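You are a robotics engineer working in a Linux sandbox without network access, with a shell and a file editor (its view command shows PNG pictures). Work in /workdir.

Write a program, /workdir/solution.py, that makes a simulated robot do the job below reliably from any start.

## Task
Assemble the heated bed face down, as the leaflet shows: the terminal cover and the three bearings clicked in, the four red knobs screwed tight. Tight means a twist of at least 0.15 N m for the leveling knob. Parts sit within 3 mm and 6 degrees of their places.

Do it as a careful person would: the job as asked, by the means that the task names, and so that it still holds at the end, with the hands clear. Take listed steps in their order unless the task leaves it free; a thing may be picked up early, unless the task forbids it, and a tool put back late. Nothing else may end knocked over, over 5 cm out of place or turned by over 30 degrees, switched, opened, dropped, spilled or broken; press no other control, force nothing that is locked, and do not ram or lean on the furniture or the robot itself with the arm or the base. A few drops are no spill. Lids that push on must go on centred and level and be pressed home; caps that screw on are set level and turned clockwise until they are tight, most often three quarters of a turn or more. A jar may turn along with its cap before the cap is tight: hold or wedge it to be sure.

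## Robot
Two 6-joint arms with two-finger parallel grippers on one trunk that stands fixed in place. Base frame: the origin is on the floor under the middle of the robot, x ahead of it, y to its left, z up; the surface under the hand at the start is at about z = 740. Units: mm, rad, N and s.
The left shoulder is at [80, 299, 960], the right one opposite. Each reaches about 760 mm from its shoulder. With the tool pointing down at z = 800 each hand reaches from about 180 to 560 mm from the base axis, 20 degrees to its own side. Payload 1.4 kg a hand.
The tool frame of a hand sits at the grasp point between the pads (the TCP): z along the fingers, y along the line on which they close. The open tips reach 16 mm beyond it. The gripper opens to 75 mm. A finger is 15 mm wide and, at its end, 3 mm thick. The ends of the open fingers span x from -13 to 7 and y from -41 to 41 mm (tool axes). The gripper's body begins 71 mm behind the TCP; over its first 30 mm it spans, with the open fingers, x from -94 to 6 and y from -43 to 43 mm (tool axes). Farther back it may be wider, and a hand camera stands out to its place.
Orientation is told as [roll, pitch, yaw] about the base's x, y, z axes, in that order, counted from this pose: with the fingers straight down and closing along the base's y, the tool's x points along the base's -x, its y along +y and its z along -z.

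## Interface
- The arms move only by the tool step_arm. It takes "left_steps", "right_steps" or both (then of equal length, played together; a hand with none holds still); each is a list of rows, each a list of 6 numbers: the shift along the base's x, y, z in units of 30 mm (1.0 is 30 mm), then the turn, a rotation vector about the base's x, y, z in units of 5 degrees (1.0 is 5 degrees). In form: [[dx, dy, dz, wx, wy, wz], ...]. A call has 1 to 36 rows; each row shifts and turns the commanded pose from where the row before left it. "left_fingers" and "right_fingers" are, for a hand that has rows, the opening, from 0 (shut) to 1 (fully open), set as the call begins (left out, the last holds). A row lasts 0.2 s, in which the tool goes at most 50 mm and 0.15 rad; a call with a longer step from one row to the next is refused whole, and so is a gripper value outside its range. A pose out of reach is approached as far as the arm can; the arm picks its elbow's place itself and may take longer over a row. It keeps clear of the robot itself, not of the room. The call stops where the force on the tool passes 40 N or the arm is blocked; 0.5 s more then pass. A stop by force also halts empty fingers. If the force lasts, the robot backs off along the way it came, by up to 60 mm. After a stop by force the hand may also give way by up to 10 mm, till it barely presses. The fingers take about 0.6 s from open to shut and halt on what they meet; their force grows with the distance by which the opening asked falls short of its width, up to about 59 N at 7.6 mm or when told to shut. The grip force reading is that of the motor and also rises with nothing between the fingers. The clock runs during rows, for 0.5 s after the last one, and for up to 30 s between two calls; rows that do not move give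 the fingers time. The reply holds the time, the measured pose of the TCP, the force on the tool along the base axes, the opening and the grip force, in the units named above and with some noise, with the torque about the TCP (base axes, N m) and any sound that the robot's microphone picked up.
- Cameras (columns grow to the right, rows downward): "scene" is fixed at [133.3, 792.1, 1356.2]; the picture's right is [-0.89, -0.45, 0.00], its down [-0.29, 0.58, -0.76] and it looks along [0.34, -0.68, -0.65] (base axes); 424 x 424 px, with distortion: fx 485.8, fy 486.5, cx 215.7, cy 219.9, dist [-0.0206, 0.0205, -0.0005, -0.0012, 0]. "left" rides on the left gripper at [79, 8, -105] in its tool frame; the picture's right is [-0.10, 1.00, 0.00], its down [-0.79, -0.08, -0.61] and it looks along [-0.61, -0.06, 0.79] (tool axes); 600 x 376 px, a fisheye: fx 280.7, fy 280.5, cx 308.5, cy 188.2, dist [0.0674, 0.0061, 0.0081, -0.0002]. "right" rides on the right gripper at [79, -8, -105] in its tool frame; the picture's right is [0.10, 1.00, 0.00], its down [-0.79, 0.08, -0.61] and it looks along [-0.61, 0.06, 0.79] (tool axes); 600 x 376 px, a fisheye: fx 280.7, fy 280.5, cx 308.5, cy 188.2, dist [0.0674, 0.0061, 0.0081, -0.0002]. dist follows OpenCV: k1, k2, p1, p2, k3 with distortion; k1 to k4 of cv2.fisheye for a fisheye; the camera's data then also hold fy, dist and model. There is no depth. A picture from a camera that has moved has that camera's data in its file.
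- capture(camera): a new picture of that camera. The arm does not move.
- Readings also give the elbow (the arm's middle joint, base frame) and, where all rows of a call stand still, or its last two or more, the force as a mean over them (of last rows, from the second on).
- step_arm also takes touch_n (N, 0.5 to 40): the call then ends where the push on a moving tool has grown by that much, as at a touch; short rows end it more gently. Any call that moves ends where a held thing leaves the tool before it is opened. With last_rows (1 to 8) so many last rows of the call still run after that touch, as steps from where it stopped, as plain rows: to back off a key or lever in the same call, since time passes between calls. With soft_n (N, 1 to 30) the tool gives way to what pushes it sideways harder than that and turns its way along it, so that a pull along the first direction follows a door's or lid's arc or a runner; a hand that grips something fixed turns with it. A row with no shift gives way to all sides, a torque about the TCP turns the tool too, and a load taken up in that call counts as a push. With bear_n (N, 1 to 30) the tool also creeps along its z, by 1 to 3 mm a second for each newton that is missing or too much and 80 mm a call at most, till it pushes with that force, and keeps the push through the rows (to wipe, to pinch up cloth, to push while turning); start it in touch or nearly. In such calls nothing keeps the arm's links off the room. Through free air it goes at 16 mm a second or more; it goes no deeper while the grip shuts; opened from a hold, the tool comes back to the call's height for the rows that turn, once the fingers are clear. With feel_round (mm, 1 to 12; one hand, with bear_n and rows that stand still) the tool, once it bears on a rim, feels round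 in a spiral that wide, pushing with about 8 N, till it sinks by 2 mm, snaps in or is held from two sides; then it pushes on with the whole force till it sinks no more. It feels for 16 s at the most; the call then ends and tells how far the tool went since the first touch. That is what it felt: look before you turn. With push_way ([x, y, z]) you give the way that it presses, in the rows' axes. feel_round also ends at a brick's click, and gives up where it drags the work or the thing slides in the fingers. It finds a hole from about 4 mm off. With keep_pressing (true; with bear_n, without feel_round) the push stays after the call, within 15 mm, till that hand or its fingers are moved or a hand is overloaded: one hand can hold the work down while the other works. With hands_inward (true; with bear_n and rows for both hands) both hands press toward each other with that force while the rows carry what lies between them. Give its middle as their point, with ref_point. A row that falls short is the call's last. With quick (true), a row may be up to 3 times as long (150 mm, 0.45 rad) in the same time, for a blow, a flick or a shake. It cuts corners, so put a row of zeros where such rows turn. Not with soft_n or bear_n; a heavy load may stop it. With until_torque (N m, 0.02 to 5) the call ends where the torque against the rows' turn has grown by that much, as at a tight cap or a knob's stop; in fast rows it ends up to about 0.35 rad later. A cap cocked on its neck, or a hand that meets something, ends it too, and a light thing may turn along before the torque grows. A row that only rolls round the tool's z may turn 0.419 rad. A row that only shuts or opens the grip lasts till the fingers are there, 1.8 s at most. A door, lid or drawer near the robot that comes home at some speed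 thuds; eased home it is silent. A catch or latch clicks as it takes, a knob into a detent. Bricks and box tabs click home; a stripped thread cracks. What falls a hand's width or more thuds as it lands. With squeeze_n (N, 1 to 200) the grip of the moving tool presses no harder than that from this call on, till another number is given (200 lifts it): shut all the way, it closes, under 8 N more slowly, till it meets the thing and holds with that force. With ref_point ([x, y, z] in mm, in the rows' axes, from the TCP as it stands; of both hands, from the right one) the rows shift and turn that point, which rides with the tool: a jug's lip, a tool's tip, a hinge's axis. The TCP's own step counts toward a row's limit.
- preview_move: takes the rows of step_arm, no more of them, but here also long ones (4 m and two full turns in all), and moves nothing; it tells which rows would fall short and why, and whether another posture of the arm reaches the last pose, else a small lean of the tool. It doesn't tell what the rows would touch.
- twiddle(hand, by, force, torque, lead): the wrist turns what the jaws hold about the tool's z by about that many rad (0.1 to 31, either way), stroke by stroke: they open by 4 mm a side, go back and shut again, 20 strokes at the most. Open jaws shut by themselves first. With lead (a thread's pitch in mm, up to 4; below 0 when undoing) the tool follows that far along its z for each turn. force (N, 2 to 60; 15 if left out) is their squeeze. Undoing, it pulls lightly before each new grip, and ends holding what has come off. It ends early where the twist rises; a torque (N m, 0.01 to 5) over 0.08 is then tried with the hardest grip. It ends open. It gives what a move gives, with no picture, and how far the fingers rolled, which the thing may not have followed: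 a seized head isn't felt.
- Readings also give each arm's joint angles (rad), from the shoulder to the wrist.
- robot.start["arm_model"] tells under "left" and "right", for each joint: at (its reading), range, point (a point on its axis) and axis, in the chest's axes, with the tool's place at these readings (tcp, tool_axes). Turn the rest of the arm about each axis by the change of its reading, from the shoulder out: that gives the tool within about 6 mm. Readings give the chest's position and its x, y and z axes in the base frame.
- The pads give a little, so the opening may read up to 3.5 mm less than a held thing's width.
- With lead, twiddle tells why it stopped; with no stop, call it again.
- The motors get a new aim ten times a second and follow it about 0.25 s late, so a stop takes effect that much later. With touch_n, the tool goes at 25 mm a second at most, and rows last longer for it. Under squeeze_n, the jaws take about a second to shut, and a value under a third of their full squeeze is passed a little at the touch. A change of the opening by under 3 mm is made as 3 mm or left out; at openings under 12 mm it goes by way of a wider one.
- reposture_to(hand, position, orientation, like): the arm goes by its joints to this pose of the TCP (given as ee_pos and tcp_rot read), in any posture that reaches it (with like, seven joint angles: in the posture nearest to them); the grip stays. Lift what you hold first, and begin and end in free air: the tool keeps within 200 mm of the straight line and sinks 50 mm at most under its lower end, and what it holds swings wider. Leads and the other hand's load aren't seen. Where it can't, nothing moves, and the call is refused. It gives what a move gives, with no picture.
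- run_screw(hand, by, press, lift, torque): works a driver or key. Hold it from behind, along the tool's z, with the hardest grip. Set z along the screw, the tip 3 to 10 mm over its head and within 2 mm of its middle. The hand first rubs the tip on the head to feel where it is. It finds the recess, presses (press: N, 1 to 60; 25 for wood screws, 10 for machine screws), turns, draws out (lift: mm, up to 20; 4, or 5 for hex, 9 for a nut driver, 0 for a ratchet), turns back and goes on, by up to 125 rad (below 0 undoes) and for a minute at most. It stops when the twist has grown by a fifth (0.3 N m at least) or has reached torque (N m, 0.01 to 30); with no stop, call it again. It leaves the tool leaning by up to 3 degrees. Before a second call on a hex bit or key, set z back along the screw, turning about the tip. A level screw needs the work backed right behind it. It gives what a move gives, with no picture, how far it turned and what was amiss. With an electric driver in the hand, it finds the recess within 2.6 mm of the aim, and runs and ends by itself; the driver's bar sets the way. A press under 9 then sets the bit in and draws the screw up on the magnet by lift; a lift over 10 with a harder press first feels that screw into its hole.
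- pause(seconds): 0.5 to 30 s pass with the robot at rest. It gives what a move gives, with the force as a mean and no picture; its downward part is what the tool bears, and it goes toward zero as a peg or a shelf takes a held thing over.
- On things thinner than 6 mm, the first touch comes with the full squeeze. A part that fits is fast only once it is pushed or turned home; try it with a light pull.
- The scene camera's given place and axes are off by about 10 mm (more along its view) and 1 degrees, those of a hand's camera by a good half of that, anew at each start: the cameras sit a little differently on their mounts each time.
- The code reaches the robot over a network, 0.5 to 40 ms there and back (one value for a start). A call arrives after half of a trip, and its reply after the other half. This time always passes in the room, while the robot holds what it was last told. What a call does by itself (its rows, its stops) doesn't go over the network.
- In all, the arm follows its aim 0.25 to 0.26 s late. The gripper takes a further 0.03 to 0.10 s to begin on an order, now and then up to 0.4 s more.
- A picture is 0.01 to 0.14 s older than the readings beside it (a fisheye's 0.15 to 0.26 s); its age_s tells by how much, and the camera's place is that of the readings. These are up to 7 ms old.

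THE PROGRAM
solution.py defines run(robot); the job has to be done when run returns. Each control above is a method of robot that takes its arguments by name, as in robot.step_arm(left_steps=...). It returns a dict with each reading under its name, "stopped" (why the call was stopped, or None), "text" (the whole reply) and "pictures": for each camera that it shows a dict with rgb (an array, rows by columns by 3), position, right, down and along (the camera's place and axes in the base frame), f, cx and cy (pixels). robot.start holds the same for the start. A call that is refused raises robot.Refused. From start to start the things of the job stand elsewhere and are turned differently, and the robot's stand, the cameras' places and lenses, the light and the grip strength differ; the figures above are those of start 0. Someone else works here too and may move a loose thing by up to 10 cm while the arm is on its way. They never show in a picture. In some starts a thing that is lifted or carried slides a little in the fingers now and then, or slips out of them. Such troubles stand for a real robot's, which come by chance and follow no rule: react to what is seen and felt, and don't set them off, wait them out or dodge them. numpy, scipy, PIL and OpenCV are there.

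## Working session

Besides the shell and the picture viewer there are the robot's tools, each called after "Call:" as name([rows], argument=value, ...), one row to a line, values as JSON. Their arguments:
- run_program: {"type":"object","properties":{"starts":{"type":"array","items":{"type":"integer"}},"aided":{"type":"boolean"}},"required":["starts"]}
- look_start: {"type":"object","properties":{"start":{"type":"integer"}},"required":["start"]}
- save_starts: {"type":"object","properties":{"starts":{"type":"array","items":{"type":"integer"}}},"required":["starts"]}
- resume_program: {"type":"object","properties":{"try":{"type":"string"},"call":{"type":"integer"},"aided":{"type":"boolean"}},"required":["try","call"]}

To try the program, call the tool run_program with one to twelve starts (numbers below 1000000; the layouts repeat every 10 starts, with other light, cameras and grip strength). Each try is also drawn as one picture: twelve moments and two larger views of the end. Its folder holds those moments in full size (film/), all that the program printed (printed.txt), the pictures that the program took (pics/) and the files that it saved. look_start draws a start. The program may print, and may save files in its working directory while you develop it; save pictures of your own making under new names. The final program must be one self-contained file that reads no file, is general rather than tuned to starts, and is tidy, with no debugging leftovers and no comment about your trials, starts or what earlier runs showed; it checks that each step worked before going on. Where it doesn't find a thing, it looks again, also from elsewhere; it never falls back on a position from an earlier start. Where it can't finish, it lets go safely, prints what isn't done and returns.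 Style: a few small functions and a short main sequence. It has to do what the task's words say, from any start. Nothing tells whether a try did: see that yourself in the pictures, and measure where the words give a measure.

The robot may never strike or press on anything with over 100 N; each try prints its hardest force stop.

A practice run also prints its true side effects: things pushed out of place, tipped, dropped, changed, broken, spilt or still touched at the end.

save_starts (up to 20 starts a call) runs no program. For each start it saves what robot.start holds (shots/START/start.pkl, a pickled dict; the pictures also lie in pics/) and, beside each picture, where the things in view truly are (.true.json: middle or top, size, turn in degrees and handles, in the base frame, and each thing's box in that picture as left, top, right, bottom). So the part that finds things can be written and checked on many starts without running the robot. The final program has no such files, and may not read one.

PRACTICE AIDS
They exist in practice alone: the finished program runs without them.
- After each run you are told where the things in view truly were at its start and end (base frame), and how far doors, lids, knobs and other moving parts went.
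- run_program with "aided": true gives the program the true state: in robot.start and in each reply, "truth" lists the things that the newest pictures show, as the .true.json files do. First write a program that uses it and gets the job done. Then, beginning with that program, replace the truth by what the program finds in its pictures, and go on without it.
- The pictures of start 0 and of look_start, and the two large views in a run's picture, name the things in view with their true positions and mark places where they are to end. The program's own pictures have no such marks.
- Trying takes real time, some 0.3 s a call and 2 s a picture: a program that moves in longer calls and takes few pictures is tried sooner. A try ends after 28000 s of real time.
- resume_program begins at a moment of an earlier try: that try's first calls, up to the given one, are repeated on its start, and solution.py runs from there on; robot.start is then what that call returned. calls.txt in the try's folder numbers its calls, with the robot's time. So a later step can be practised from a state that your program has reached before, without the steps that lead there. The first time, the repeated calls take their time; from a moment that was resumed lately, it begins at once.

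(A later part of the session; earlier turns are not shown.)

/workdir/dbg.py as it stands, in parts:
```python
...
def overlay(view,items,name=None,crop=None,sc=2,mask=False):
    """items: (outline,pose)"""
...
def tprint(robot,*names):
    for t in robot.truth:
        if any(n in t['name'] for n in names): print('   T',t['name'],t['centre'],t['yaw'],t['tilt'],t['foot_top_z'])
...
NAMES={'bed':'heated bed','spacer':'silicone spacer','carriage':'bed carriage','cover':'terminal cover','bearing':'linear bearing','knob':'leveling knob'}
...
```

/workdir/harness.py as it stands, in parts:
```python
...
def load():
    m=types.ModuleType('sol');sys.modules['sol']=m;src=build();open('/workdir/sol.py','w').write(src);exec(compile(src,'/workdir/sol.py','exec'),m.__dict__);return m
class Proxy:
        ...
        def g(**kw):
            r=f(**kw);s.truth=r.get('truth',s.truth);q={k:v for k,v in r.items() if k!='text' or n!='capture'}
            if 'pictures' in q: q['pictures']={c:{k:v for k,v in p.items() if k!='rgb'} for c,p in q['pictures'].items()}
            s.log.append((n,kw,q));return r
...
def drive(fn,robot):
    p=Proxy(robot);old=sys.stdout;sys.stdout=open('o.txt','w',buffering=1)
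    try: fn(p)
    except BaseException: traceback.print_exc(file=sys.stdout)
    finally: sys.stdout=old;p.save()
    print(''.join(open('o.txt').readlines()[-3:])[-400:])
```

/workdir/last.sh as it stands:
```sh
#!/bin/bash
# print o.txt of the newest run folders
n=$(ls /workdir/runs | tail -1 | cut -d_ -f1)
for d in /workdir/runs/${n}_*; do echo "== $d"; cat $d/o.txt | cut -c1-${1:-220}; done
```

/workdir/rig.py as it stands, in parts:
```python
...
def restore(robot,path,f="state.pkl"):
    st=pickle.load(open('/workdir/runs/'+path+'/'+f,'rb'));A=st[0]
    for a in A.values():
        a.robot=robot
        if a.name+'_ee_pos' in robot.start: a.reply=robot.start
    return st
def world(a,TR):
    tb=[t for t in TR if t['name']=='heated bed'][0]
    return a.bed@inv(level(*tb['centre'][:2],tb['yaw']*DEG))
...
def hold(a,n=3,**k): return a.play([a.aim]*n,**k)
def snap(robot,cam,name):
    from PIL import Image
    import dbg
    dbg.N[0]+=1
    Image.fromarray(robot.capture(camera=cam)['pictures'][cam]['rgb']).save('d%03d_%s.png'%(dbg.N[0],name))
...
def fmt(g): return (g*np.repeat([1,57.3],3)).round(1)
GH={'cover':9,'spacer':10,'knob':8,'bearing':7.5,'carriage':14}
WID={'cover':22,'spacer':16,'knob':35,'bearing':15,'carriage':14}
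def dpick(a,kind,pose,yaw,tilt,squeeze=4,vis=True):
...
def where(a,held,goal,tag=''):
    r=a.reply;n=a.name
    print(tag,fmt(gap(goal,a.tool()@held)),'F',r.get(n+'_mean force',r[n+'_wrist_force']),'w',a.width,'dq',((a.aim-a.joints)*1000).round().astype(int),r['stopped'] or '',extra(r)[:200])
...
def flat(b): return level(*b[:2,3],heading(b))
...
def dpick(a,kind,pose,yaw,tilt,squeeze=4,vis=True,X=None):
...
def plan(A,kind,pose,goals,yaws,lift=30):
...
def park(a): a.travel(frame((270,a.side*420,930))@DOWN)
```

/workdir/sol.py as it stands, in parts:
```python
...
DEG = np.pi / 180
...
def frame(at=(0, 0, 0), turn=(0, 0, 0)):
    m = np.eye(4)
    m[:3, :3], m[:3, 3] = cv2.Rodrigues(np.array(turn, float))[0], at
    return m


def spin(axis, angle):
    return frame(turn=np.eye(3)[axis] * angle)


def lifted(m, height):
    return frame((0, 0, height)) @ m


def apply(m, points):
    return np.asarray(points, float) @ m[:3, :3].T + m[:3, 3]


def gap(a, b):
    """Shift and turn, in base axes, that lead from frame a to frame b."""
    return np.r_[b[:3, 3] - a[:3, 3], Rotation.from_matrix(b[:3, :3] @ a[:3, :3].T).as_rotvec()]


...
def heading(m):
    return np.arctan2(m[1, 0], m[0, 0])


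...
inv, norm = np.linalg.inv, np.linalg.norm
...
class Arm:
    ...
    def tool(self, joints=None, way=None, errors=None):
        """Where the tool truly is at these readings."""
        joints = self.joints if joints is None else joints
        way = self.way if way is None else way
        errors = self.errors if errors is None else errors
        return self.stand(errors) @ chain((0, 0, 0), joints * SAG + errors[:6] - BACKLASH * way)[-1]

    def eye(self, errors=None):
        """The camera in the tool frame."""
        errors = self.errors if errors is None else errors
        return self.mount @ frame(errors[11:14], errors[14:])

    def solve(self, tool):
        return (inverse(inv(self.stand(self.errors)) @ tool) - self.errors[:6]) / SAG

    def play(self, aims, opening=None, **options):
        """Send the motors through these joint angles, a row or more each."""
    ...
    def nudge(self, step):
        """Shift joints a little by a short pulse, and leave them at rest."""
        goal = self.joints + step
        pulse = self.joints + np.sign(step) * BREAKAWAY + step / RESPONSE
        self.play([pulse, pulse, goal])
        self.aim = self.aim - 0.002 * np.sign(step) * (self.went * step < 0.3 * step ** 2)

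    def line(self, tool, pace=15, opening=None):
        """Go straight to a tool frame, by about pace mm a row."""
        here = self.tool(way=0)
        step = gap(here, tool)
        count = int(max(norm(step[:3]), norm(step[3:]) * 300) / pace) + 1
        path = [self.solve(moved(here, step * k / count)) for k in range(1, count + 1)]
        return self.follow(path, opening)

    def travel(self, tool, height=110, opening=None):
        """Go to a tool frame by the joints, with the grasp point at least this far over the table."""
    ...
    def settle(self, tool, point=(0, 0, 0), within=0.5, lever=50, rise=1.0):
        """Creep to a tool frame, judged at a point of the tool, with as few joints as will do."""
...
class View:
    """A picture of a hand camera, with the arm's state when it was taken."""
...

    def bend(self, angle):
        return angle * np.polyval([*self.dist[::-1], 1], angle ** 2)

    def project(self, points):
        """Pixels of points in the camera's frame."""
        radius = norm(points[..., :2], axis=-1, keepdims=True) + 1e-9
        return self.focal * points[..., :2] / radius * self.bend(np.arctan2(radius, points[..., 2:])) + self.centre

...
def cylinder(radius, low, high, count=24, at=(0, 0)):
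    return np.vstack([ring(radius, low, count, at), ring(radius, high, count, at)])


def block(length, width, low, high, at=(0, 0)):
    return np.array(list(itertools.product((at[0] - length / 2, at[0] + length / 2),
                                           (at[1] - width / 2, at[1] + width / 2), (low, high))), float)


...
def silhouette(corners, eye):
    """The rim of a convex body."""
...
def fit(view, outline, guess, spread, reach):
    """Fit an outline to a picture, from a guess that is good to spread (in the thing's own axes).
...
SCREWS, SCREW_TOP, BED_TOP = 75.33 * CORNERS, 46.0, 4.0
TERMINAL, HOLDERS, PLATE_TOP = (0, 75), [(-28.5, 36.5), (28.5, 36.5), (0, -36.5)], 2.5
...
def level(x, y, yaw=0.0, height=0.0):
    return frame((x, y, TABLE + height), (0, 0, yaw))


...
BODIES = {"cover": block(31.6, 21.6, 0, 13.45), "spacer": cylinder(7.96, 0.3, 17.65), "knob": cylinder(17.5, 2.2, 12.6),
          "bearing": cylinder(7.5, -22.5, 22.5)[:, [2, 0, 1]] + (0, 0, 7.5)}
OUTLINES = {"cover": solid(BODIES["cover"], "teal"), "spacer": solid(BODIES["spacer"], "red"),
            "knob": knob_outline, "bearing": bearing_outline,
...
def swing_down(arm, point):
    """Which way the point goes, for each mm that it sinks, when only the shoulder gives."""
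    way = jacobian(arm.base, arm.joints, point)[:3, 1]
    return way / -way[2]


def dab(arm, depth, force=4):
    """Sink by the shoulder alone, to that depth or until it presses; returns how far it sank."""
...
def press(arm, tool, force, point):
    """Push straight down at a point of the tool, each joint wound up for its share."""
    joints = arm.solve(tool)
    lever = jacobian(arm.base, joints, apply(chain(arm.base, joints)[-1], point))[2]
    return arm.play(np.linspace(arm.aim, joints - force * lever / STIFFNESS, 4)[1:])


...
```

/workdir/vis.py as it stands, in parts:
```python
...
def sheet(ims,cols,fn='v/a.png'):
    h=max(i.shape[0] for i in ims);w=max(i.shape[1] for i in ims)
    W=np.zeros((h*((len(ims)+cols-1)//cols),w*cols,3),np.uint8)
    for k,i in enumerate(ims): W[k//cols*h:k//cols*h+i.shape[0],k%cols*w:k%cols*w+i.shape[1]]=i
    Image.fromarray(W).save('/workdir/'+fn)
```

View /workdir/start0/pics/000_scene.png

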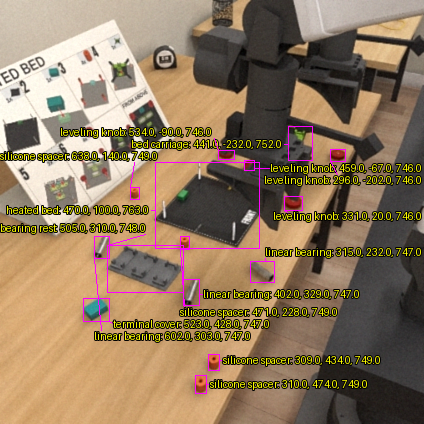

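View /workdir/runs/035_start0/d002_over.png

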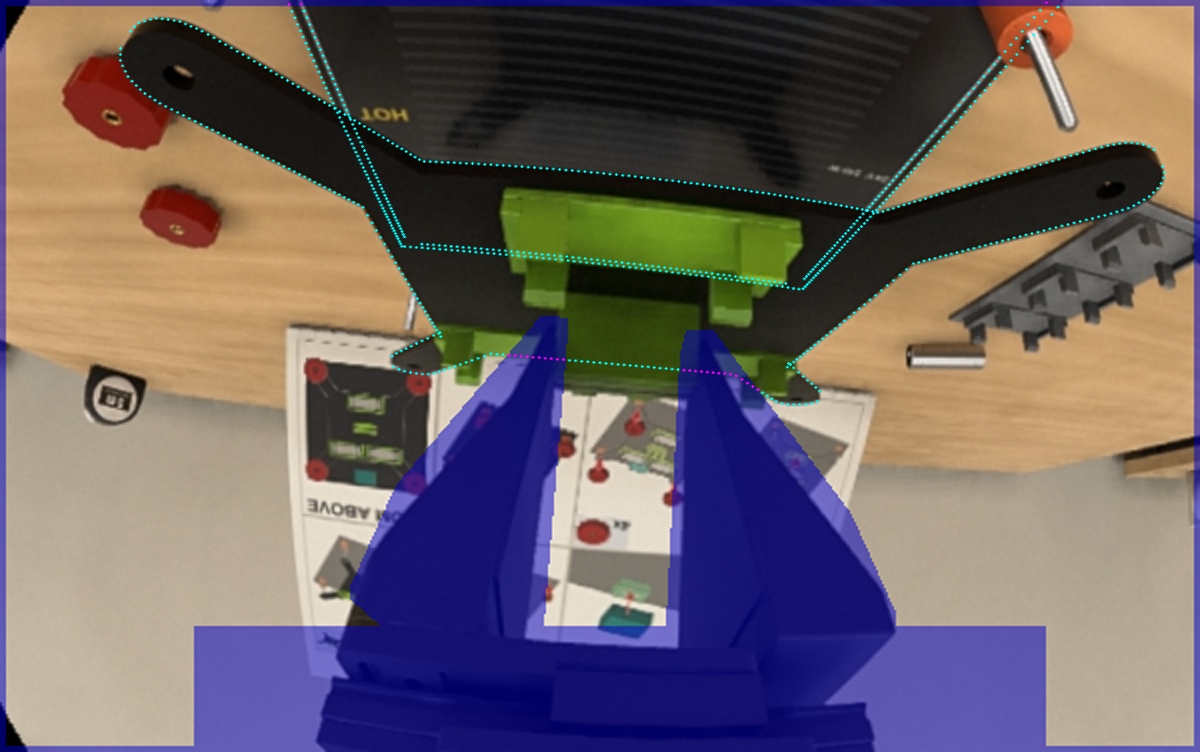

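```bash
cd /workdir && cut -c1-200 runs/035_start0/o.txt | head -70
```

```text
plan carriage 5.7 right 90 36 [ 0.86  1.12  0.91  0.7  -0.5  -0.82]
carriage hover [-1.7 -1.9  0.2  0.1  0.2  0.1] 0.82
shut tcp [ 449.  -226.6  764.5] cmd [ 449.  -226.7  764.5] F [-0.95, 0.13, -0.14] T [-0.01, -0.01, -0.04] w 33.4 55.4 dq [ 1  0  0  1 -1  0] None 
held [-0.7 -0.2 -0.5 -0.1  0.1 -0.1] 0.87
free z [-0.  0. -0. -0.  0. -0.] 0.87
pad in part [-0.   0.7 18. ]
   look bed [-3.  -3.3 -0.1 -0.   0.  -0.2] 0.33 hand [0. 0. 0.] 0.49
   look bed [ 0.  -0.1  0.  -0.   0.  -0.1] 0.2 hand [ 0.1  0.  -0. ] 0.45
  settle 0.83 miss [0.59 0.69] h 0.9 turn [ 0.1 -0.   0.3]
   look bed [ 0.  -0.2 -0.  -0.  -0.  -0. ] 0.2 hand [ 0.1  0.  -0. ] 0.45
  settle 0.82 miss [0.65 0.52] h 0.9 turn [ 0.1 -0.1  0.1]
   look bed [ 0. -0. -0. -0. -0. -0.] 0.2 hand [ 0.1  0.  -0. ] 0.46
  settle 0.84 miss [0.65 0.53] h 0.9 turn [ 0.1 -0.1  0.2]
 DAB 0.6 [ 0.9  0.9 -0.7 -0.1  0.1  0.2] F [-9.0, -10.5, 6.2] w 33.4 dq [ 0 56 11 -6  1 -2]  
   look bed [ 0.  -0.3 -1.2 -0.  -0.  -0.1] 0.2 hand [0.1 0.  0. ] 0.46
   in touch [-1.13  0.89  0.55]
   T bed carriage [468.0, 100.0, 798.0] -90.0 0 [786.0, 811.0]
   look bed [-0.   1.   0.1  0.   0.   0. ] 0.2 hand [-0.5 -0.   0.3] 0.45
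  settle 1.01 miss [ 0.82 -0.81] h 0.9 turn [ 0.1  0.3 -0.1]
   look bed [-0.   0.3  0.2  0.   0.   0.1] 0.21 hand [-0.5 -0.   0.3] 0.46
  settle 0.74 miss [ 0.21 -0.36] h 1.5 turn [ 0.1  0.3 -0. ]
 DAB 0.7 [ 0.3 -0.9 -0.7 -0.2  0.3 -0. ] F [-3.7, -3.9, 3.2] w 33.4 dq [ 0 60  1  0  3 -1]  
   look bed [ 0.  -1.1 -1.1 -0.  -0.  -0.1] 0.2 hand [-0.5 -0.   0.3] 0.45
   in touch [-0.14  0.28  0.56]
   T bed carriage [467.0, 100.0, 799.0] -90.0 0 [786.0, 811.0]
   look bed [ 0.  -0.1  0.5  0.   0.   0. ] 0.22 hand [-1.  -0.1  0.6] 0.45
  settle 0.98 miss [ 0.63 -0.32] h 1.7 turn [0.3 0.2 0. ]
   look bed [-0.   0.2 -0.  -0.   0.  -0.1] 0.21 hand [-1.  -0.1  0.6] 0.43
  settle 1.40 miss [-0.22 -0.68] h 1.7 turn [0.1 0.6 0.4]
   look bed [ 0.  -0.6  0.1 -0.   0.   0.1] 0.22 hand [-1.  -0.1  0.6] 0.47
  settle 1.09 miss [0.   0.41] h 3.1 turn [ 0.   0.7 -0.1]
 DAB 0.2 [ 0.4  0.8 -0.2 -0.2  0.7 -0.1] F [-1.5, 0.9, 4.8] w 33.4 dq [-1 59 -2  5  3  0]  
   look bed [ 0.  -0.7 -0.9 -0.  -0.  -0. ] 0.19 hand [-1.  -0.1  0.6] 0.43
   in touch [-1.47  0.4   0.7 ]
   T bed carriage [466.0, 101.0, 799.0] -90.0 0 [786.0, 812.0]
   look bed [ 0.  -0.1  0.2  0.   0.  -0. ] 0.21 hand [-1.7 -0.2  0.9] 0.4
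  settle 1.51 miss [0.54 0.12] h 2.0 turn [-0.3  0.8 -0.2]
   look bed [ 0.  -0.   0.2  0.   0.  -0. ] 0.22 hand [-1.7 -0.2  0.9] 0.41
  settle 1.51 miss [0.54 0.13] h 2.0 turn [-0.3  0.8 -0.2]
   look bed [0.  0.  0.2 0.  0.  0. ] 0.22 hand [-1.7 -0.2  0.9] 0.4
  settle 1.50 miss [0.54 0.13] h 2.0 turn [-0.3  0.8 -0.2]
 DAB 0.5 [ 0.6  1.1 -0.5 -0.4  0.9 -0.1] F [-3.8, -2.9, 3.3] w 33.4 dq [-1 59  1  3  1  0]  
   look bed [ 0.   0.1 -0.9 -0.  -0.   0.1] 0.2 hand [-1.7 -0.2  0.9] 0.4
   in touch [-1.03  0.58  0.59]
   T bed carriage [466.0, 100.0, 799.0] -90.0 1 [786.0, 813.0]
   look bed [-0.   0.7  0.3  0.   0.   0. ] 0.21 hand [-2.2 -0.3  1.1] 0.38
  settle 1.16 miss [ 0.21 -0.62] h 2.8 turn [-0.2  0.7 -0.1]
   look bed [ 0. -0.  0.  0. -0. -0.] 0.22 hand [-2.2 -0.3  1.1] 0.37
  settle 1.33 miss [-0.15 -0.36] h 4.0 turn [-0.2  0.7 -0.1]
 DAB 0.7 [ 0.6  0.  -0.8 -0.5  1.  -0.1] F [-9.6, -10.6, 2.4] w 33.4 dq [ 1 50  9 -2 -1  0]  
   look bed [ 0.  -1.7  0.6  0.   0.  -0. ] 0.12 hand [-2.1 -0.3  1.1] 0.39
   in touch [-1.76  0.58 -1.32]
   T bed carriage [465.0, 100.0, 799.0] -90.0 0 [786.0, 812.0]
   T heated bed [470.0, 100.0, 763.0] -90.0 0 [740.0, 786.0]
   T bed carriage [465.0, 101.0, 799.0] -90.0 0 [786.0, 812.0]
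1 [ 1.7  2.4 23.3  0.1 -1.   0. ] F [-3.7, -1.3, 2.9] w 33.4 dq [ -5  20  17 -29   9  -1]  
   T heated bed [470.0, 100.0, 763.0] -90.0 0 [740.0, 786.0]
   T bed carriage [467.0, 103.0, 798.0] -90.0 0 [786.0, 811.0]
   T heated bed [470.0, 100.0, 763.0] -90.0 0 [740.0, 786.0]
   T bed carriage [467.0, 103.0, 798.0] -90.0 0 [786.0, 811.0]
calls 155
plan bearing 0.8 left 0 6 [-0.52  0.8   1.48  0.83 -0.14 -1.02]
bearing hover [-1.4  1.1  0.   0.   0.  -1.5] 0.61
shut tcp [406.3 338.5 756.9] cmd [406.5 338.6 756.8] F [-0.14, -0.33, 0.04] T [-0.01, -0.08, 0.06] w 13.8 54.7 dq [ 0  0  0 -1  3 -1] None 
held [0.  0.5 0.  0.  0.  0.5] 0.74
free z [ 0.   0.1  0.2  0.   0.  -0. ] 0.71
pad in part [0.8 0.1 8. ]
   look bed [ 0.3 -2.4  0.1 -0.  -0.  -0.3] 0.03 hand [0. 0. 0.] 0
   look bed [ 0.4 -1.6  0.4  0.  -0.   0.1] 0.03 hand [0. 0. 0.] 0
  settle 8.84 miss [-7.26  6.04] h 21.7 turn [ 0.4  1.  -0.1]
```

```bash
cd /workdir && grep -E "plan|look bed|DAB|hover|held" runs/034_start0/o.txt | cut -c1-150; cat runs/035_start0/printed.txt | tail -30 | cut -c1-400
```

```text
cover hover [ 0.9  0.1  0.2 -0.   0.   0.3] 1.0
held [-0.4  0.9  0.3 -0.  -0.   0.3] 1.0
   look bed [ 1.5  2.4  0.2 -0.  -0.1  0.4] 0.91 hand [ 0. -0.  0.] 0.74
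   look bed [-1.2 -1.7  0.4 -0.  -0.1 -0.2] 0.87 hand [-0.1  0.   0. ] 0.66
   look bed [ 0.4  0.   0.5 -0.  -0.2  0.1] 0.87 hand [-0.1 -0.   0. ] 0.8
 DAB 9.7 [-0.7  0.3 -9.7 -0.9  1.2 -0.1] F [-5.2, 2.3, 3.3] w 31.1 dq [ 0 43 -1 14 -1  1]  
spacer hover [-0.1  0.7  0.   0.  -0.   0. ] 1.0
held [-0.3  0.2  0.2 -0.  -0.   0. ] 0.96
   look bed [ 0.4 -0.2  0.  -0.1 -0.1  0. ] 0.83 hand [-0.   0.1 -0.1] 1.0
   look bed [ 0.1  0.   0.  -0.1 -0.1 -0.1] 0.85 hand [-0.1  0.1 -0.1] 1.0
 DAB 12.5 [ -1.4   1.3 -12.6  -0.2   1.   -0. ] F [0.3, 1.0, 2.9] w 14.0 dq [ 0 36 -9 21 -2 -2]  
spacer hover [-0.1 -0.1  0.   0.   0.  -0. ] 1.0
held [-0.2 -0.3  0.   0.  -0.  -0. ] 0.96
   look bed [ 0.8  0.8  0.  -0.  -0.1  0.3] 0.86 hand [-0.  0. -0.] 0.71
   look bed [-1.5 -1.5  0.1 -0.1 -0.1 -0.2] 0.86 hand [-0.  0. -0.] 0.67
   look bed [ 0.2  0.4  0.2 -0.  -0.1 -0.1] 0.86 hand [-0.  0. -0.] 0.67
 DAB 8.4 [-1.6  0.2 -8.4 -0.8  0.6  0.1] F [-1.3, 0.3, 2.6] w 13.8 dq [-1 30 -4  8  0  0]  
spacer hover [ 0.  -0.5  0.  -0.  -0.  -0. ] 1.0
held [-0.5  0.4  0.1 -0.   0.  -0. ] 0.91
   look bed [-0.2 -0.  -0.1  0.   0.   0.1] 0.95 hand [-0.1  0.  -0. ] 0.83
   look bed [-0.1  0.6 -0.1  0.   0.   0. ] 0.94 hand [-0.1  0.   0. ] 0.91
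   look bed [ 0.5  0.4 -0.2  0.  -0.   0. ] 0.95 hand [-0.  0.  0.] 0.91
 DAB 9.5 [-1.7  0.3 -9.6 -0.   1.2 -0.3] F [-1.6, 1.0, 3.2] w 15.0 dq [ 1 29  0 13 -3 -2]  
spacer hover [ 1.9  0.6  0.2  0.  -0.  -0. ] 1.0
held [-1.2 -0.1 -0.   0.  -0.   0. ] 0.28
   look bed [-1.2 -0.5  0.1 -0.  -0.1 -0.1] 0.74 hand [0.1 0.  0.2] 0.44
   look bed [-0.2 -0.6  0.1 -0.  -0.  -0.2] 0.67 hand [0.  0.  0.1] 0.36
   look bed [ 0.   0.3  0.2  0.  -0.1  0.1] 0.67 hand [0.  0.  0.1] 0.32
   look bed [ 0.2  0.5  0.1  0.  -0.1  0. ] 0.66 hand [0.  0.  0.1] 0.32
 DAB 9.3 [-1.2 -0.1 -9.4 -0.3  1.2 -0.3] F [-2.2, 1.5, 2.7] w 14.3 dq [ 0 27  0 19 -1  0]  
```

View /workdir/runs/035_start0/d001_held.png

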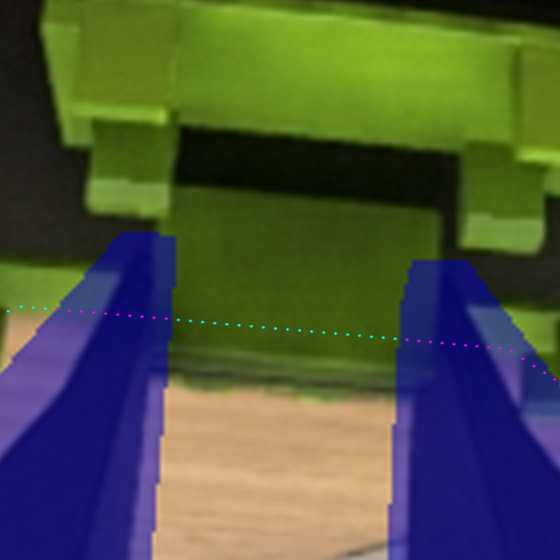

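```bash
cd /workdir && python - <<'E'
import re
s=open('p2_vision.py').read()
s=s.replace('''    def bend(self, angle):''','''    def hide(self, place, bodies):
        """Mark what these convex bodies cover."""
        seen, covered = inv(self.camera) @ place, np.zeros_like(self.hidden)
        for corners in bodies:
            start, end = silhouette(corners, inv(seen)[:3, 3]).transpose(1, 0, 2)
            rim = self.project(apply(seen, np.linspace(start, end, 6, axis=1).reshape(-1, 3)))
            cv2.fillPoly(covered, [rim.round().astype(np.int32)], 1)
        self.hidden |= cv2.dilate(covered, np.ones((9, 9), np.uint8))

    def bend(self, angle):''')
open('p2_vision.py','w').write(s)
s=open('p3_things.py').read()
s=s.replace('''OUTLINES = {''','''SHAPES = {kind: [corners] for kind, corners in BODIES.items()}
SHAPES["carriage"] = [block(112, 100, 0, PLATE_TOP), block(104, 94, 0, 21)] + [
    np.vstack([cylinder(9.25, 0, PLATE_TOP, 12, screw * share) for share in (0.55, 1)]) for screw in SCREWS]
OUTLINES = {''')
open('p3_things.py','w').write(s)
E
cat >> rig.py <<'E'
MOUNTED=[]
def look(a,kind,held,bed,tag=None,spread=(5,5,.8,.003,.003,.03),reach=7):
    v=View(a);b0=flat(bed)
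    q,s2=(v.tool@held,0) if kind in(None,'bearing') else fit(v,OUTLINES[kind],v.tool@held,(.3,.3,.3,.003,.003,.01),3)
    if kind: v.hide(v.tool@held,SHAPES[kind])
    for k,m in MOUNTED: v.hide(bed@m,SHAPES[k])
    b,s=fit(v,bed_outline,b0,spread,reach)
    print('   look bed',fmt(gap(b0,b)),round(s,2),'hand',fmt(gap(v.tool@held,q))[:3],round(s2,2))
    if tag: overlay(v,[(bed_outline,b)]+([(OUTLINES[kind],q)] if kind else []),tag,sc=1,mask=True)
    return b,v
def set_on(a,kind,held,bed,seat,entry,tol,offs=(0,),deep=6,lever=20,back=0):
    T=lifted(bed@seat,entry+14)@inv(held);u=-T[:3,0]*(1,1,0);u/=norm(u)
    if back:
        a.travel(frame(-u*back)@T);bed,v=look(a,kind,held,bed,'back');a.line(lifted(bed@seat,entry+14)@inv(held),15)
    else: a.travel(T)
    bed,v=look(a,kind,held,bed,'over')
    a.line(lifted(bed@seat,entry+5)@inv(held),5)
    for off in offs:
        for k in range(3):
            door=frame(u*off)@bed@frame((0,0,entry))@seat;arc=swing_down(a,door[:3,3])
            m=a.settle(frame(-2.5*arc)@door@inv(held),held[:3,3],tol,lever=lever,rise=.45)
            bed,v=look(a,kind,held,bed)
            door=frame(u*off)@bed@frame((0,0,entry))@seat;g=gap(door,a.tool()@held);c=g[:3]+arc*g[2]
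            print('  settle %.2f'%m,'miss',c[:2].round(2),'h %.1f'%g[2],'turn',fmt(g)[3:])
            if norm(c)<tol and g[2]>.3: break
        d=dab(a,g[2]+deep+1)-g[2];where(a,held,door,' DAB off %.1f: %.1f'%(off,d))
        if d>deep: return bed,True
        look(a,kind,held,bed,'touch');tprint(a.robot,NAMES[kind] if kind in('cover','carriage') else 'xx','heated')
        a.play([a.joints]*2);a.nudge(-np.eye(6)[1]*.008)
    return bed,False
E
cat > solution.py <<'E'
import sys
sys.path.insert(0,'/workdir')
import harness,pickle,time
S=harness.load()
from sol import *
from dbg import *
from rig import *
def main(robot):
    A,V,TR,bed=restore(robot,'034_start0');X=world(A['left'],TR);bed=flat(bed)
    MOUNTED.extend([('cover',frame((0,75,4)))]+[('spacer',frame((*s,4))) for s in SCREWS])
    pose=X@level(441,-232,-83*DEG);seat=frame((0,0,22));GH['carriage']=17
    a,y,tilt,goal=plan(A.values(),'carriage',pose,[bed@seat],np.arange(4)*np.pi/2,45)
    WID['carriage']=14 if abs(np.sin(y))<.5 else 34
    held=dpick(a,'carriage',pose,heading(pose)+y,tilt,10,X=X)
    bed,ok=set_on(a,'carriage',held,bed,seat,24,.45,(0,1,-1,2,-2),lever=60,back=80)
    assert ok
    goal=bed@seat;T=goal@inv(held)
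    snap(robot,'scene','in');tprint(robot,'carriage','heated')
    a.line(lifted(T,2),3);where(a,held,goal,1)
    snap(robot,a.name,'in');tprint(robot,'carriage','heated')
    hold(a,4,opening=WID['carriage']+12);a.line(lifted(T,70));snap(robot,a.name,'done');tprint(robot,'carriage','heated')
    park(a);bed=flat(bed)
    pickle.dump((A,V,TR,bed),open('state.pkl','wb'));print('calls',len(robot.log)-1)
def run(robot): harness.drive(main,robot)
E
```

```text
(no output)
```

Call:
resume_program(try="034_start0", call=281, aided=true)

```text
start 0: the program ran to its end; ended at 505 s after 96 calls; force stops 0; side effects: none; picture: runs/036_start0/film.png
truly, at the start (base frame, mm): heated bed middle [470.0, 100.0, 763.0], turned -90.0 degrees; silicone spacer middle [638.0, 140.0, 749.0], turned -167.0 degrees; silicone spacer middle [310.0, 474.0, 749.0], turned 56.0 degrees; silicone spacer middle [471.0, 228.0, 749.0], turned -121.0 degrees; silicone spacer middle [309.0, 434.0, 749.0], turned 115.0 degrees; bed carriage middle [441.0, -232.0, 752.0], turned -83.0 degrees; terminal cover middle [523.0, 428.0, 747.0], turned 69.0 degrees; linear bearing middle [402.0, 329.0, 747.0], turned -77.0 degrees; linear bearing middle [315.0, 232.0, 747.0], turned -21.0 degrees; linear bearing middle [602.0, 303.0, 747.0], turned -72.0 degrees; leveling knob middle [331.0, 20.0, 746.0], turned 42.0 degrees; leveling knob middle [534.0, -90.0, 746.0], turned 155.0 degrees; leveling knob middle [459.0, -67.0, 746.0], turned 168.0 degrees; leveling knob middle [296.0, -202.0, 746.0], turned -168.0 degrees; bearing rest middle [505.0, 310.0, 748.0], turned -90.0 degrees
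truly, at the end (base frame, mm): heated bed middle [471.0, 100.0, 763.0], turned -90.0 degrees; silicone spacer middle [396.0, 25.0, 753.0], turned 177.0 degrees; silicone spacer middle [546.0, 176.0, 753.0], turned 8.0 degrees; silicone spacer middle [546.0, 26.0, 753.0], turned -140.0 degrees; silicone spacer middle [396.0, 175.0, 753.0], turned 68.0 degrees; bed carriage middle [471.0, 99.0, 774.0], turned -90.0 degrees; terminal cover middle [546.0, 100.0, 751.0], turned 90.0 degrees; linear bearing middle [402.0, 329.0, 747.0], turned -77.0 degrees; linear bearing middle [315.0, 232.0, 747.0], turned -21.0 degrees; linear bearing middle [602.0, 303.0, 747.0], turned -72.0 degrees; leveling knob middle [331.0, 20.0, 746.0], turned 42.0 degrees; leveling knob middle [534.0, -90.0, 746.0], turned 155.0 degrees; leveling knob middle [459.0, -67.0, 746.0], turned 168.0 degrees; leveling knob middle [296.0, -202.0, 746.0], turned -168.0 degrees; bearing rest middle [505.0, 310.0, 748.0], turned -90.0 degrees
   T heated bed [471.0, 100.0, 763.0] -90.0 0 [740.0, 786.0]
   T bed carriage [471.0, 99.0, 774.0] -90.0 0 [762.0, 787.0]
calls 96
```

```bash
cd /workdir && ./last.sh 170
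```

```text
== /workdir/runs/036_start0
plan carriage 5.7 right 90 36 [ 0.86  1.12  0.91  0.7  -0.5  -0.82]
carriage hover [-1.7 -1.8  0.2  0.1  0.2  0.1] 0.82
shut tcp [ 449.6 -226.5  764.4] cmd [ 449.1 -226.9  764.2] F [-1.11, 0.34, -0.18] T [-0.03, -0.07, -0.01] w 33.4 55.6 dq [ 3  0  0  3 -6  0] None 
held [-0.6 -0.1 -0.3 -0.   0.  -0.2] 0.88
free z [-0.  0. -0. -0.  0. -0.] 0.88
pad in part [-0.   1.2 17.7]
   look bed [ 1.3  0.   0.   0.   0.  -0.3] 0.98 hand [-0.   0.1 -0. ] 0.65
   look bed [ 0.  -1.   0.  -0.  -0.   0.3] 1.0 hand [0.  0.1 0. ] 0.51
   look bed [ 0.  -1.4  0.  -0.   0.  -0.2] 0.93 hand [0.1 0.  0. ] 0.49
  settle 0.53 miss [-0.36  1.15] h 2.8 turn [0.3 0.2 0.1]
   look bed [ 0.  -0.1 -0.2 -0.  -0.  -0.1] 0.98 hand [0.1 0.  0. ] 0.47
  settle 0.28 miss [0.13 0.13] h 2.9 turn [0.  0.1 0.1]
 DAB off 0.0: 0.9 [-0.1 -0.4 -0.9 -0.3  0.3  0.1] F [-2.8, -1.7, 5.3] w 33.4 dq [ 0 59 -2  1  1 -1]  
   look bed [ 0.  -0.4 -1.3 -0.  -0.  -0.1] 1.0 hand [0.1 0.  0. ] 0.47
   T heated bed [470.0, 100.0, 763.0] -90.0 0 [740.0, 786.0]
   T bed carriage [472.0, 100.0, 798.0] -90.0 0 [785.0, 811.0]
   look bed [-0.   0.1  0.1  0.   0.   0. ] 1.0 hand [0.1 0.1 0. ] 0.47
  settle 1.54 miss [-0.51 -0.51] h 0.4 turn [-0.1  0.   0. ]
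   look bed [-0.   0.1  0.1  0.   0.   0. ] 0.98 hand [0.1 0.1 0. ] 0.47
  settle 0.92 miss [ 0.35 -0.13] h 0.7 turn [-0.  -0.2  0. ]
 DAB off 1.0: 0.9 [ 0.  -0.3 -0.9 -0.3 -0.2  0.1] F [-4.1, -2.3, 6.4] w 33.4 dq [-1 61  0  1  3 -2]  
   look bed [ 0.  -0.6 -1.1 -0.  -0.  -0.1] 0.97 hand [0.1 0.1 0.1] 0.47
   T heated bed [471.0, 100.0, 763.0] -90.0 0 [740.0, 786.0]
   T bed carriage [473.0, 100.0, 798.0] -90.0 0 [785.0, 811.0]
   look bed [-0.   0.1  0.   0.  -0.   0.1] 0.98 hand [0.1 0.1 0. ] 0.48
  settle 3.14 miss [2.39 1.97] h 2.1 turn [ 0.7 -0.   0. ]
   look bed [ 0.  -0.1  0.1  0.   0.  -0. ] 1.0 hand [0.  0.1 0.1] 0.49
  settle 0.83 miss [ 0.32 -0.13] h 2.1 turn [ 0.2  0.6 -0.1]
 DAB off -1.0: 13.2 [ -0.6  -1.7 -13.2  -0.5   1.3  -0. ] F [-3.0, -3.2, 0.5] w 33.4 dq [ 1 36  0 12  0 -1]  
   T heated bed [471.0, 100.0, 763.0] -90.0 0 [740.0, 786.0]
   T bed carriage [471.0, 99.0, 785.0] -90.0 1 [770.0, 800.0]
1 [-0.6 -0.8  1.4  0.2  0.3  0.3] F [1.6, 3.9, -1.4] w 33.4 dq [ 2  3 -7  4 -6 -3]  
   T heated bed [471.0, 100.0, 763.0] -90.0 0 [740.0, 786.0]
   T bed carriage [471.0, 100.0, 775.0] -90.0 1 [762.0, 789.0]
   T heated bed [471.0, 100.0, 763.0] -90.0 0 [740.0, 786.0]
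   T bed carriage [471.0, 99.0, 774.0] -90.0 0 [762.0, 787.0]
calls 96
```

```bash
cd /workdir && tail -3 runs/036_start0/calls.txt | cut -c1-200; python - <<'E'
from PIL import Image
import numpy as np,glob,vis
fs=sorted(glob.glob('runs/036_start0/d0*.png'));print(fs)
vis.sheet([np.array(Image.open(f).convert('RGB')) for f in fs if any(k in f for k in('back','over','done','in'))][:6],2)
E
```

```text
375 499.2 s step_arm
376 499.3 s capture
377 504.9 s step_arm
['runs/036_start0/d001_held.png', 'runs/036_start0/d002_back.png', 'runs/036_start0/d003_over.png', 'runs/036_start0/d004_touch.png', 'runs/036_start0/d005_touch.png', 'runs/036_start0/d006_in.png', 'runs/036_start0/d007_in.png', 'runs/036_start0/d008_done.png']
```

View /workdir/v/a.png

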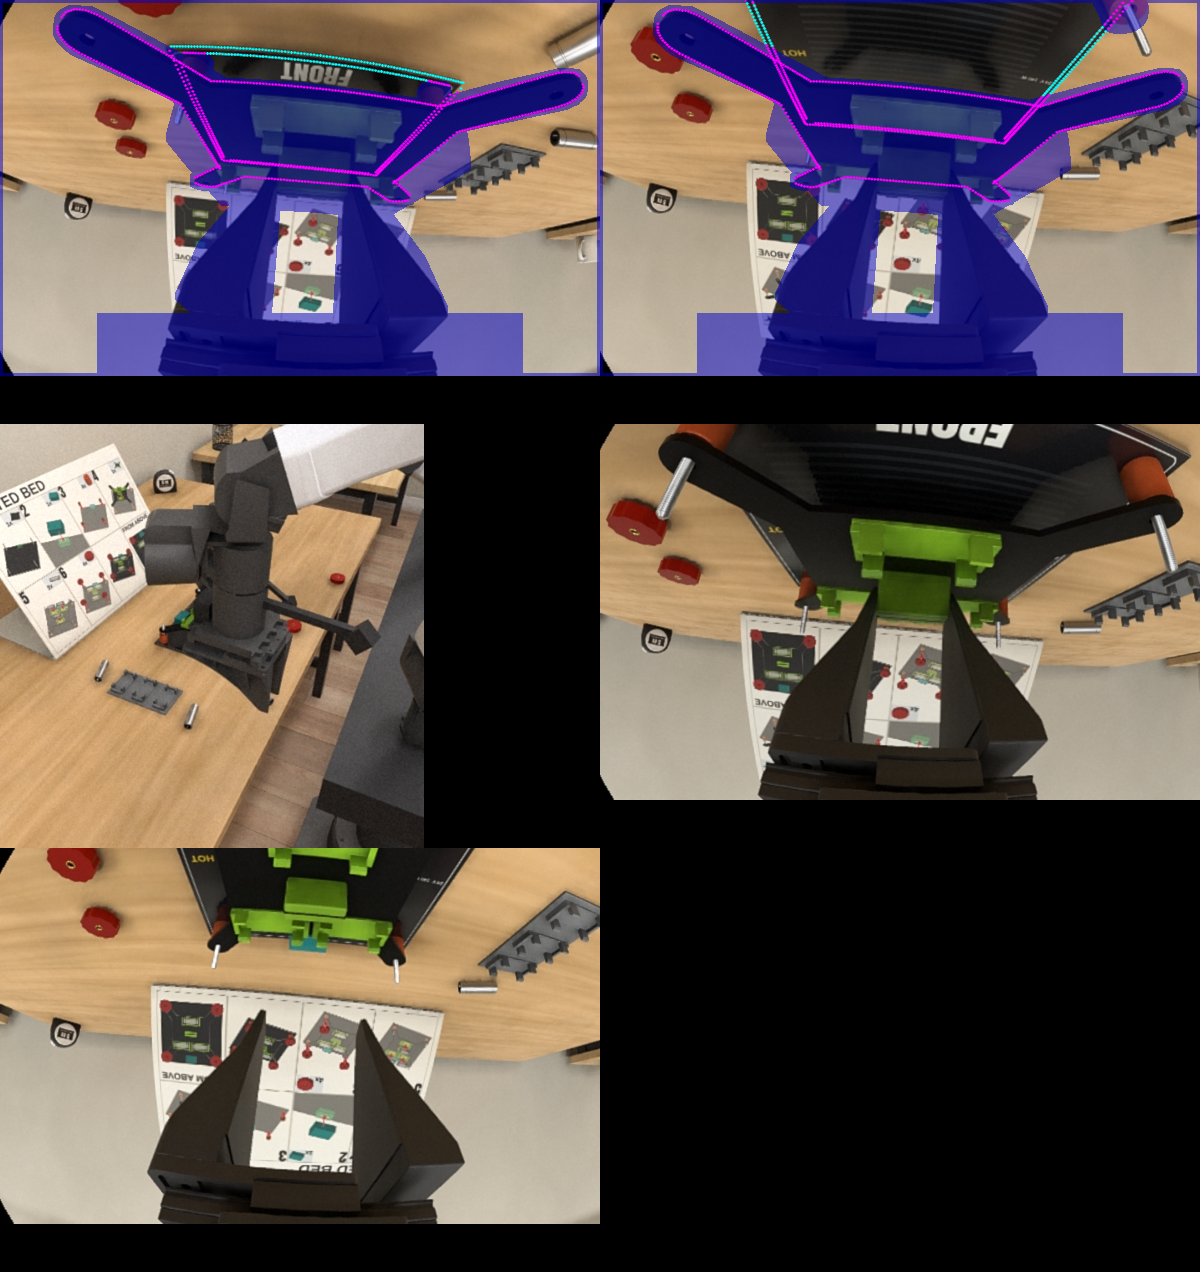

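```bash
cd /workdir && cat > solution.py <<'E'
import sys
sys.path.insert(0,'/workdir')
import harness,pickle,time
S=harness.load()
from sol import *
from dbg import *
from rig import *
def main(robot):
    A,V,TR,bed=restore(robot,'036_start0');X=world(A['left'],TR);bed=flat(bed)
    MOUNTED.extend([('cover',frame((0,75,4))),('carriage',frame((0,0,22)))]+[('spacer',frame((*s,4))) for s in SCREWS])
    GH['bearing']=8.5
    for (x,y,yaw),k in zip([(402,329,-77),(315,232,-21),(602,303,-72)],(2,0,1)):
        pose=X@level(x,y,yaw*DEG);s=frame((*HOLDERS[k],26.5))
        a,y,tilt,goal=plan(A.values(),'bearing',pose,[bed@s,bed@s@spin(2,np.pi)],(0,np.pi))
        held=dpick(a,'bearing',pose,heading(pose)+y,tilt,10,X=X);seat=inv(bed)@goal
        bed,ok=set_on(a,'bearing',held,bed,seat,12,.5,deep=30)
        goal=bed@seat;T=goal@inv(held);pt=apply(held,(0,0,7.5))
        for f in (3,6,10,15,20,25,30,35):
            if a.reply.get('heard') or a.reply['stopped']: break
            press(a,T,f,pt);where(a,held,goal,'F%d'%f)
        snap(robot,a.name,'pushed');tprint(robot,'linear','heated','carriage')
        a.play([a.solve(T)]*2);hold(a,4,opening=24);a.line(lifted(T,60));snap(robot,a.name,'done');tprint(robot,'linear','carriage')
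    park(a)
    pickle.dump((A,V,TR,bed),open('state.pkl','wb'));print('\n\n\n')
def run(robot): harness.drive(main,robot)
E
```

```text
(no output)
```

Call:
resume_program(try="036_start0", call=377, aided=true)

```text
start 0: the program ran to its end; ended at 692 s after 157 calls; force stops 0; side effects: none; picture: runs/037_start0/film.png
truly, at the start (base frame, mm): heated bed middle [470.0, 100.0, 763.0], turned -90.0 degrees; silicone spacer middle [638.0, 140.0, 749.0], turned -167.0 degrees; silicone spacer middle [310.0, 474.0, 749.0], turned 56.0 degrees; silicone spacer middle [471.0, 228.0, 749.0], turned -121.0 degrees; silicone spacer middle [309.0, 434.0, 749.0], turned 115.0 degrees; bed carriage middle [441.0, -232.0, 752.0], turned -83.0 degrees; terminal cover middle [523.0, 428.0, 747.0], turned 69.0 degrees; linear bearing middle [402.0, 329.0, 747.0], turned -77.0 degrees; linear bearing middle [315.0, 232.0, 747.0], turned -21.0 degrees; linear bearing middle [602.0, 303.0, 747.0], turned -72.0 degrees; leveling knob middle [331.0, 20.0, 746.0], turned 42.0 degrees; leveling knob middle [534.0, -90.0, 746.0], turned 155.0 degrees; leveling knob middle [459.0, -67.0, 746.0], turned 168.0 degrees; leveling knob middle [296.0, -202.0, 746.0], turned -168.0 degrees; bearing rest middle [505.0, 310.0, 748.0], turned -90.0 degrees
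truly, at the end (base frame, mm): heated bed middle [471.0, 100.0, 763.0], turned -90.0 degrees; silicone spacer middle [396.0, 25.0, 753.0], turned 177.0 degrees; silicone spacer middle [546.0, 176.0, 753.0], turned 8.0 degrees; silicone spacer middle [546.0, 26.0, 753.0], turned -140.0 degrees; silicone spacer middle [396.0, 175.0, 753.0], turned 68.0 degrees; bed carriage middle [471.0, 99.0, 774.0], turned -90.0 degrees; terminal cover middle [546.0, 100.0, 751.0], turned 90.0 degrees; linear bearing middle [435.0, 99.0, 775.0], turned -90.0 degrees; linear bearing middle [507.0, 128.0, 776.0], turned -89.0 degrees; linear bearing middle [507.0, 70.0, 776.0], turned -90.0 degrees; leveling knob middle [331.0, 20.0, 746.0], turned 42.0 degrees; leveling knob middle [534.0, -90.0, 746.0], turned 155.0 degrees; leveling knob middle [459.0, -67.0, 746.0], turned 168.0 degrees; leveling knob middle [296.0, -202.0, 746.0], turned -168.0 degrees; bearing rest middle [505.0, 310.0, 748.0], turned -90.0 degrees
```

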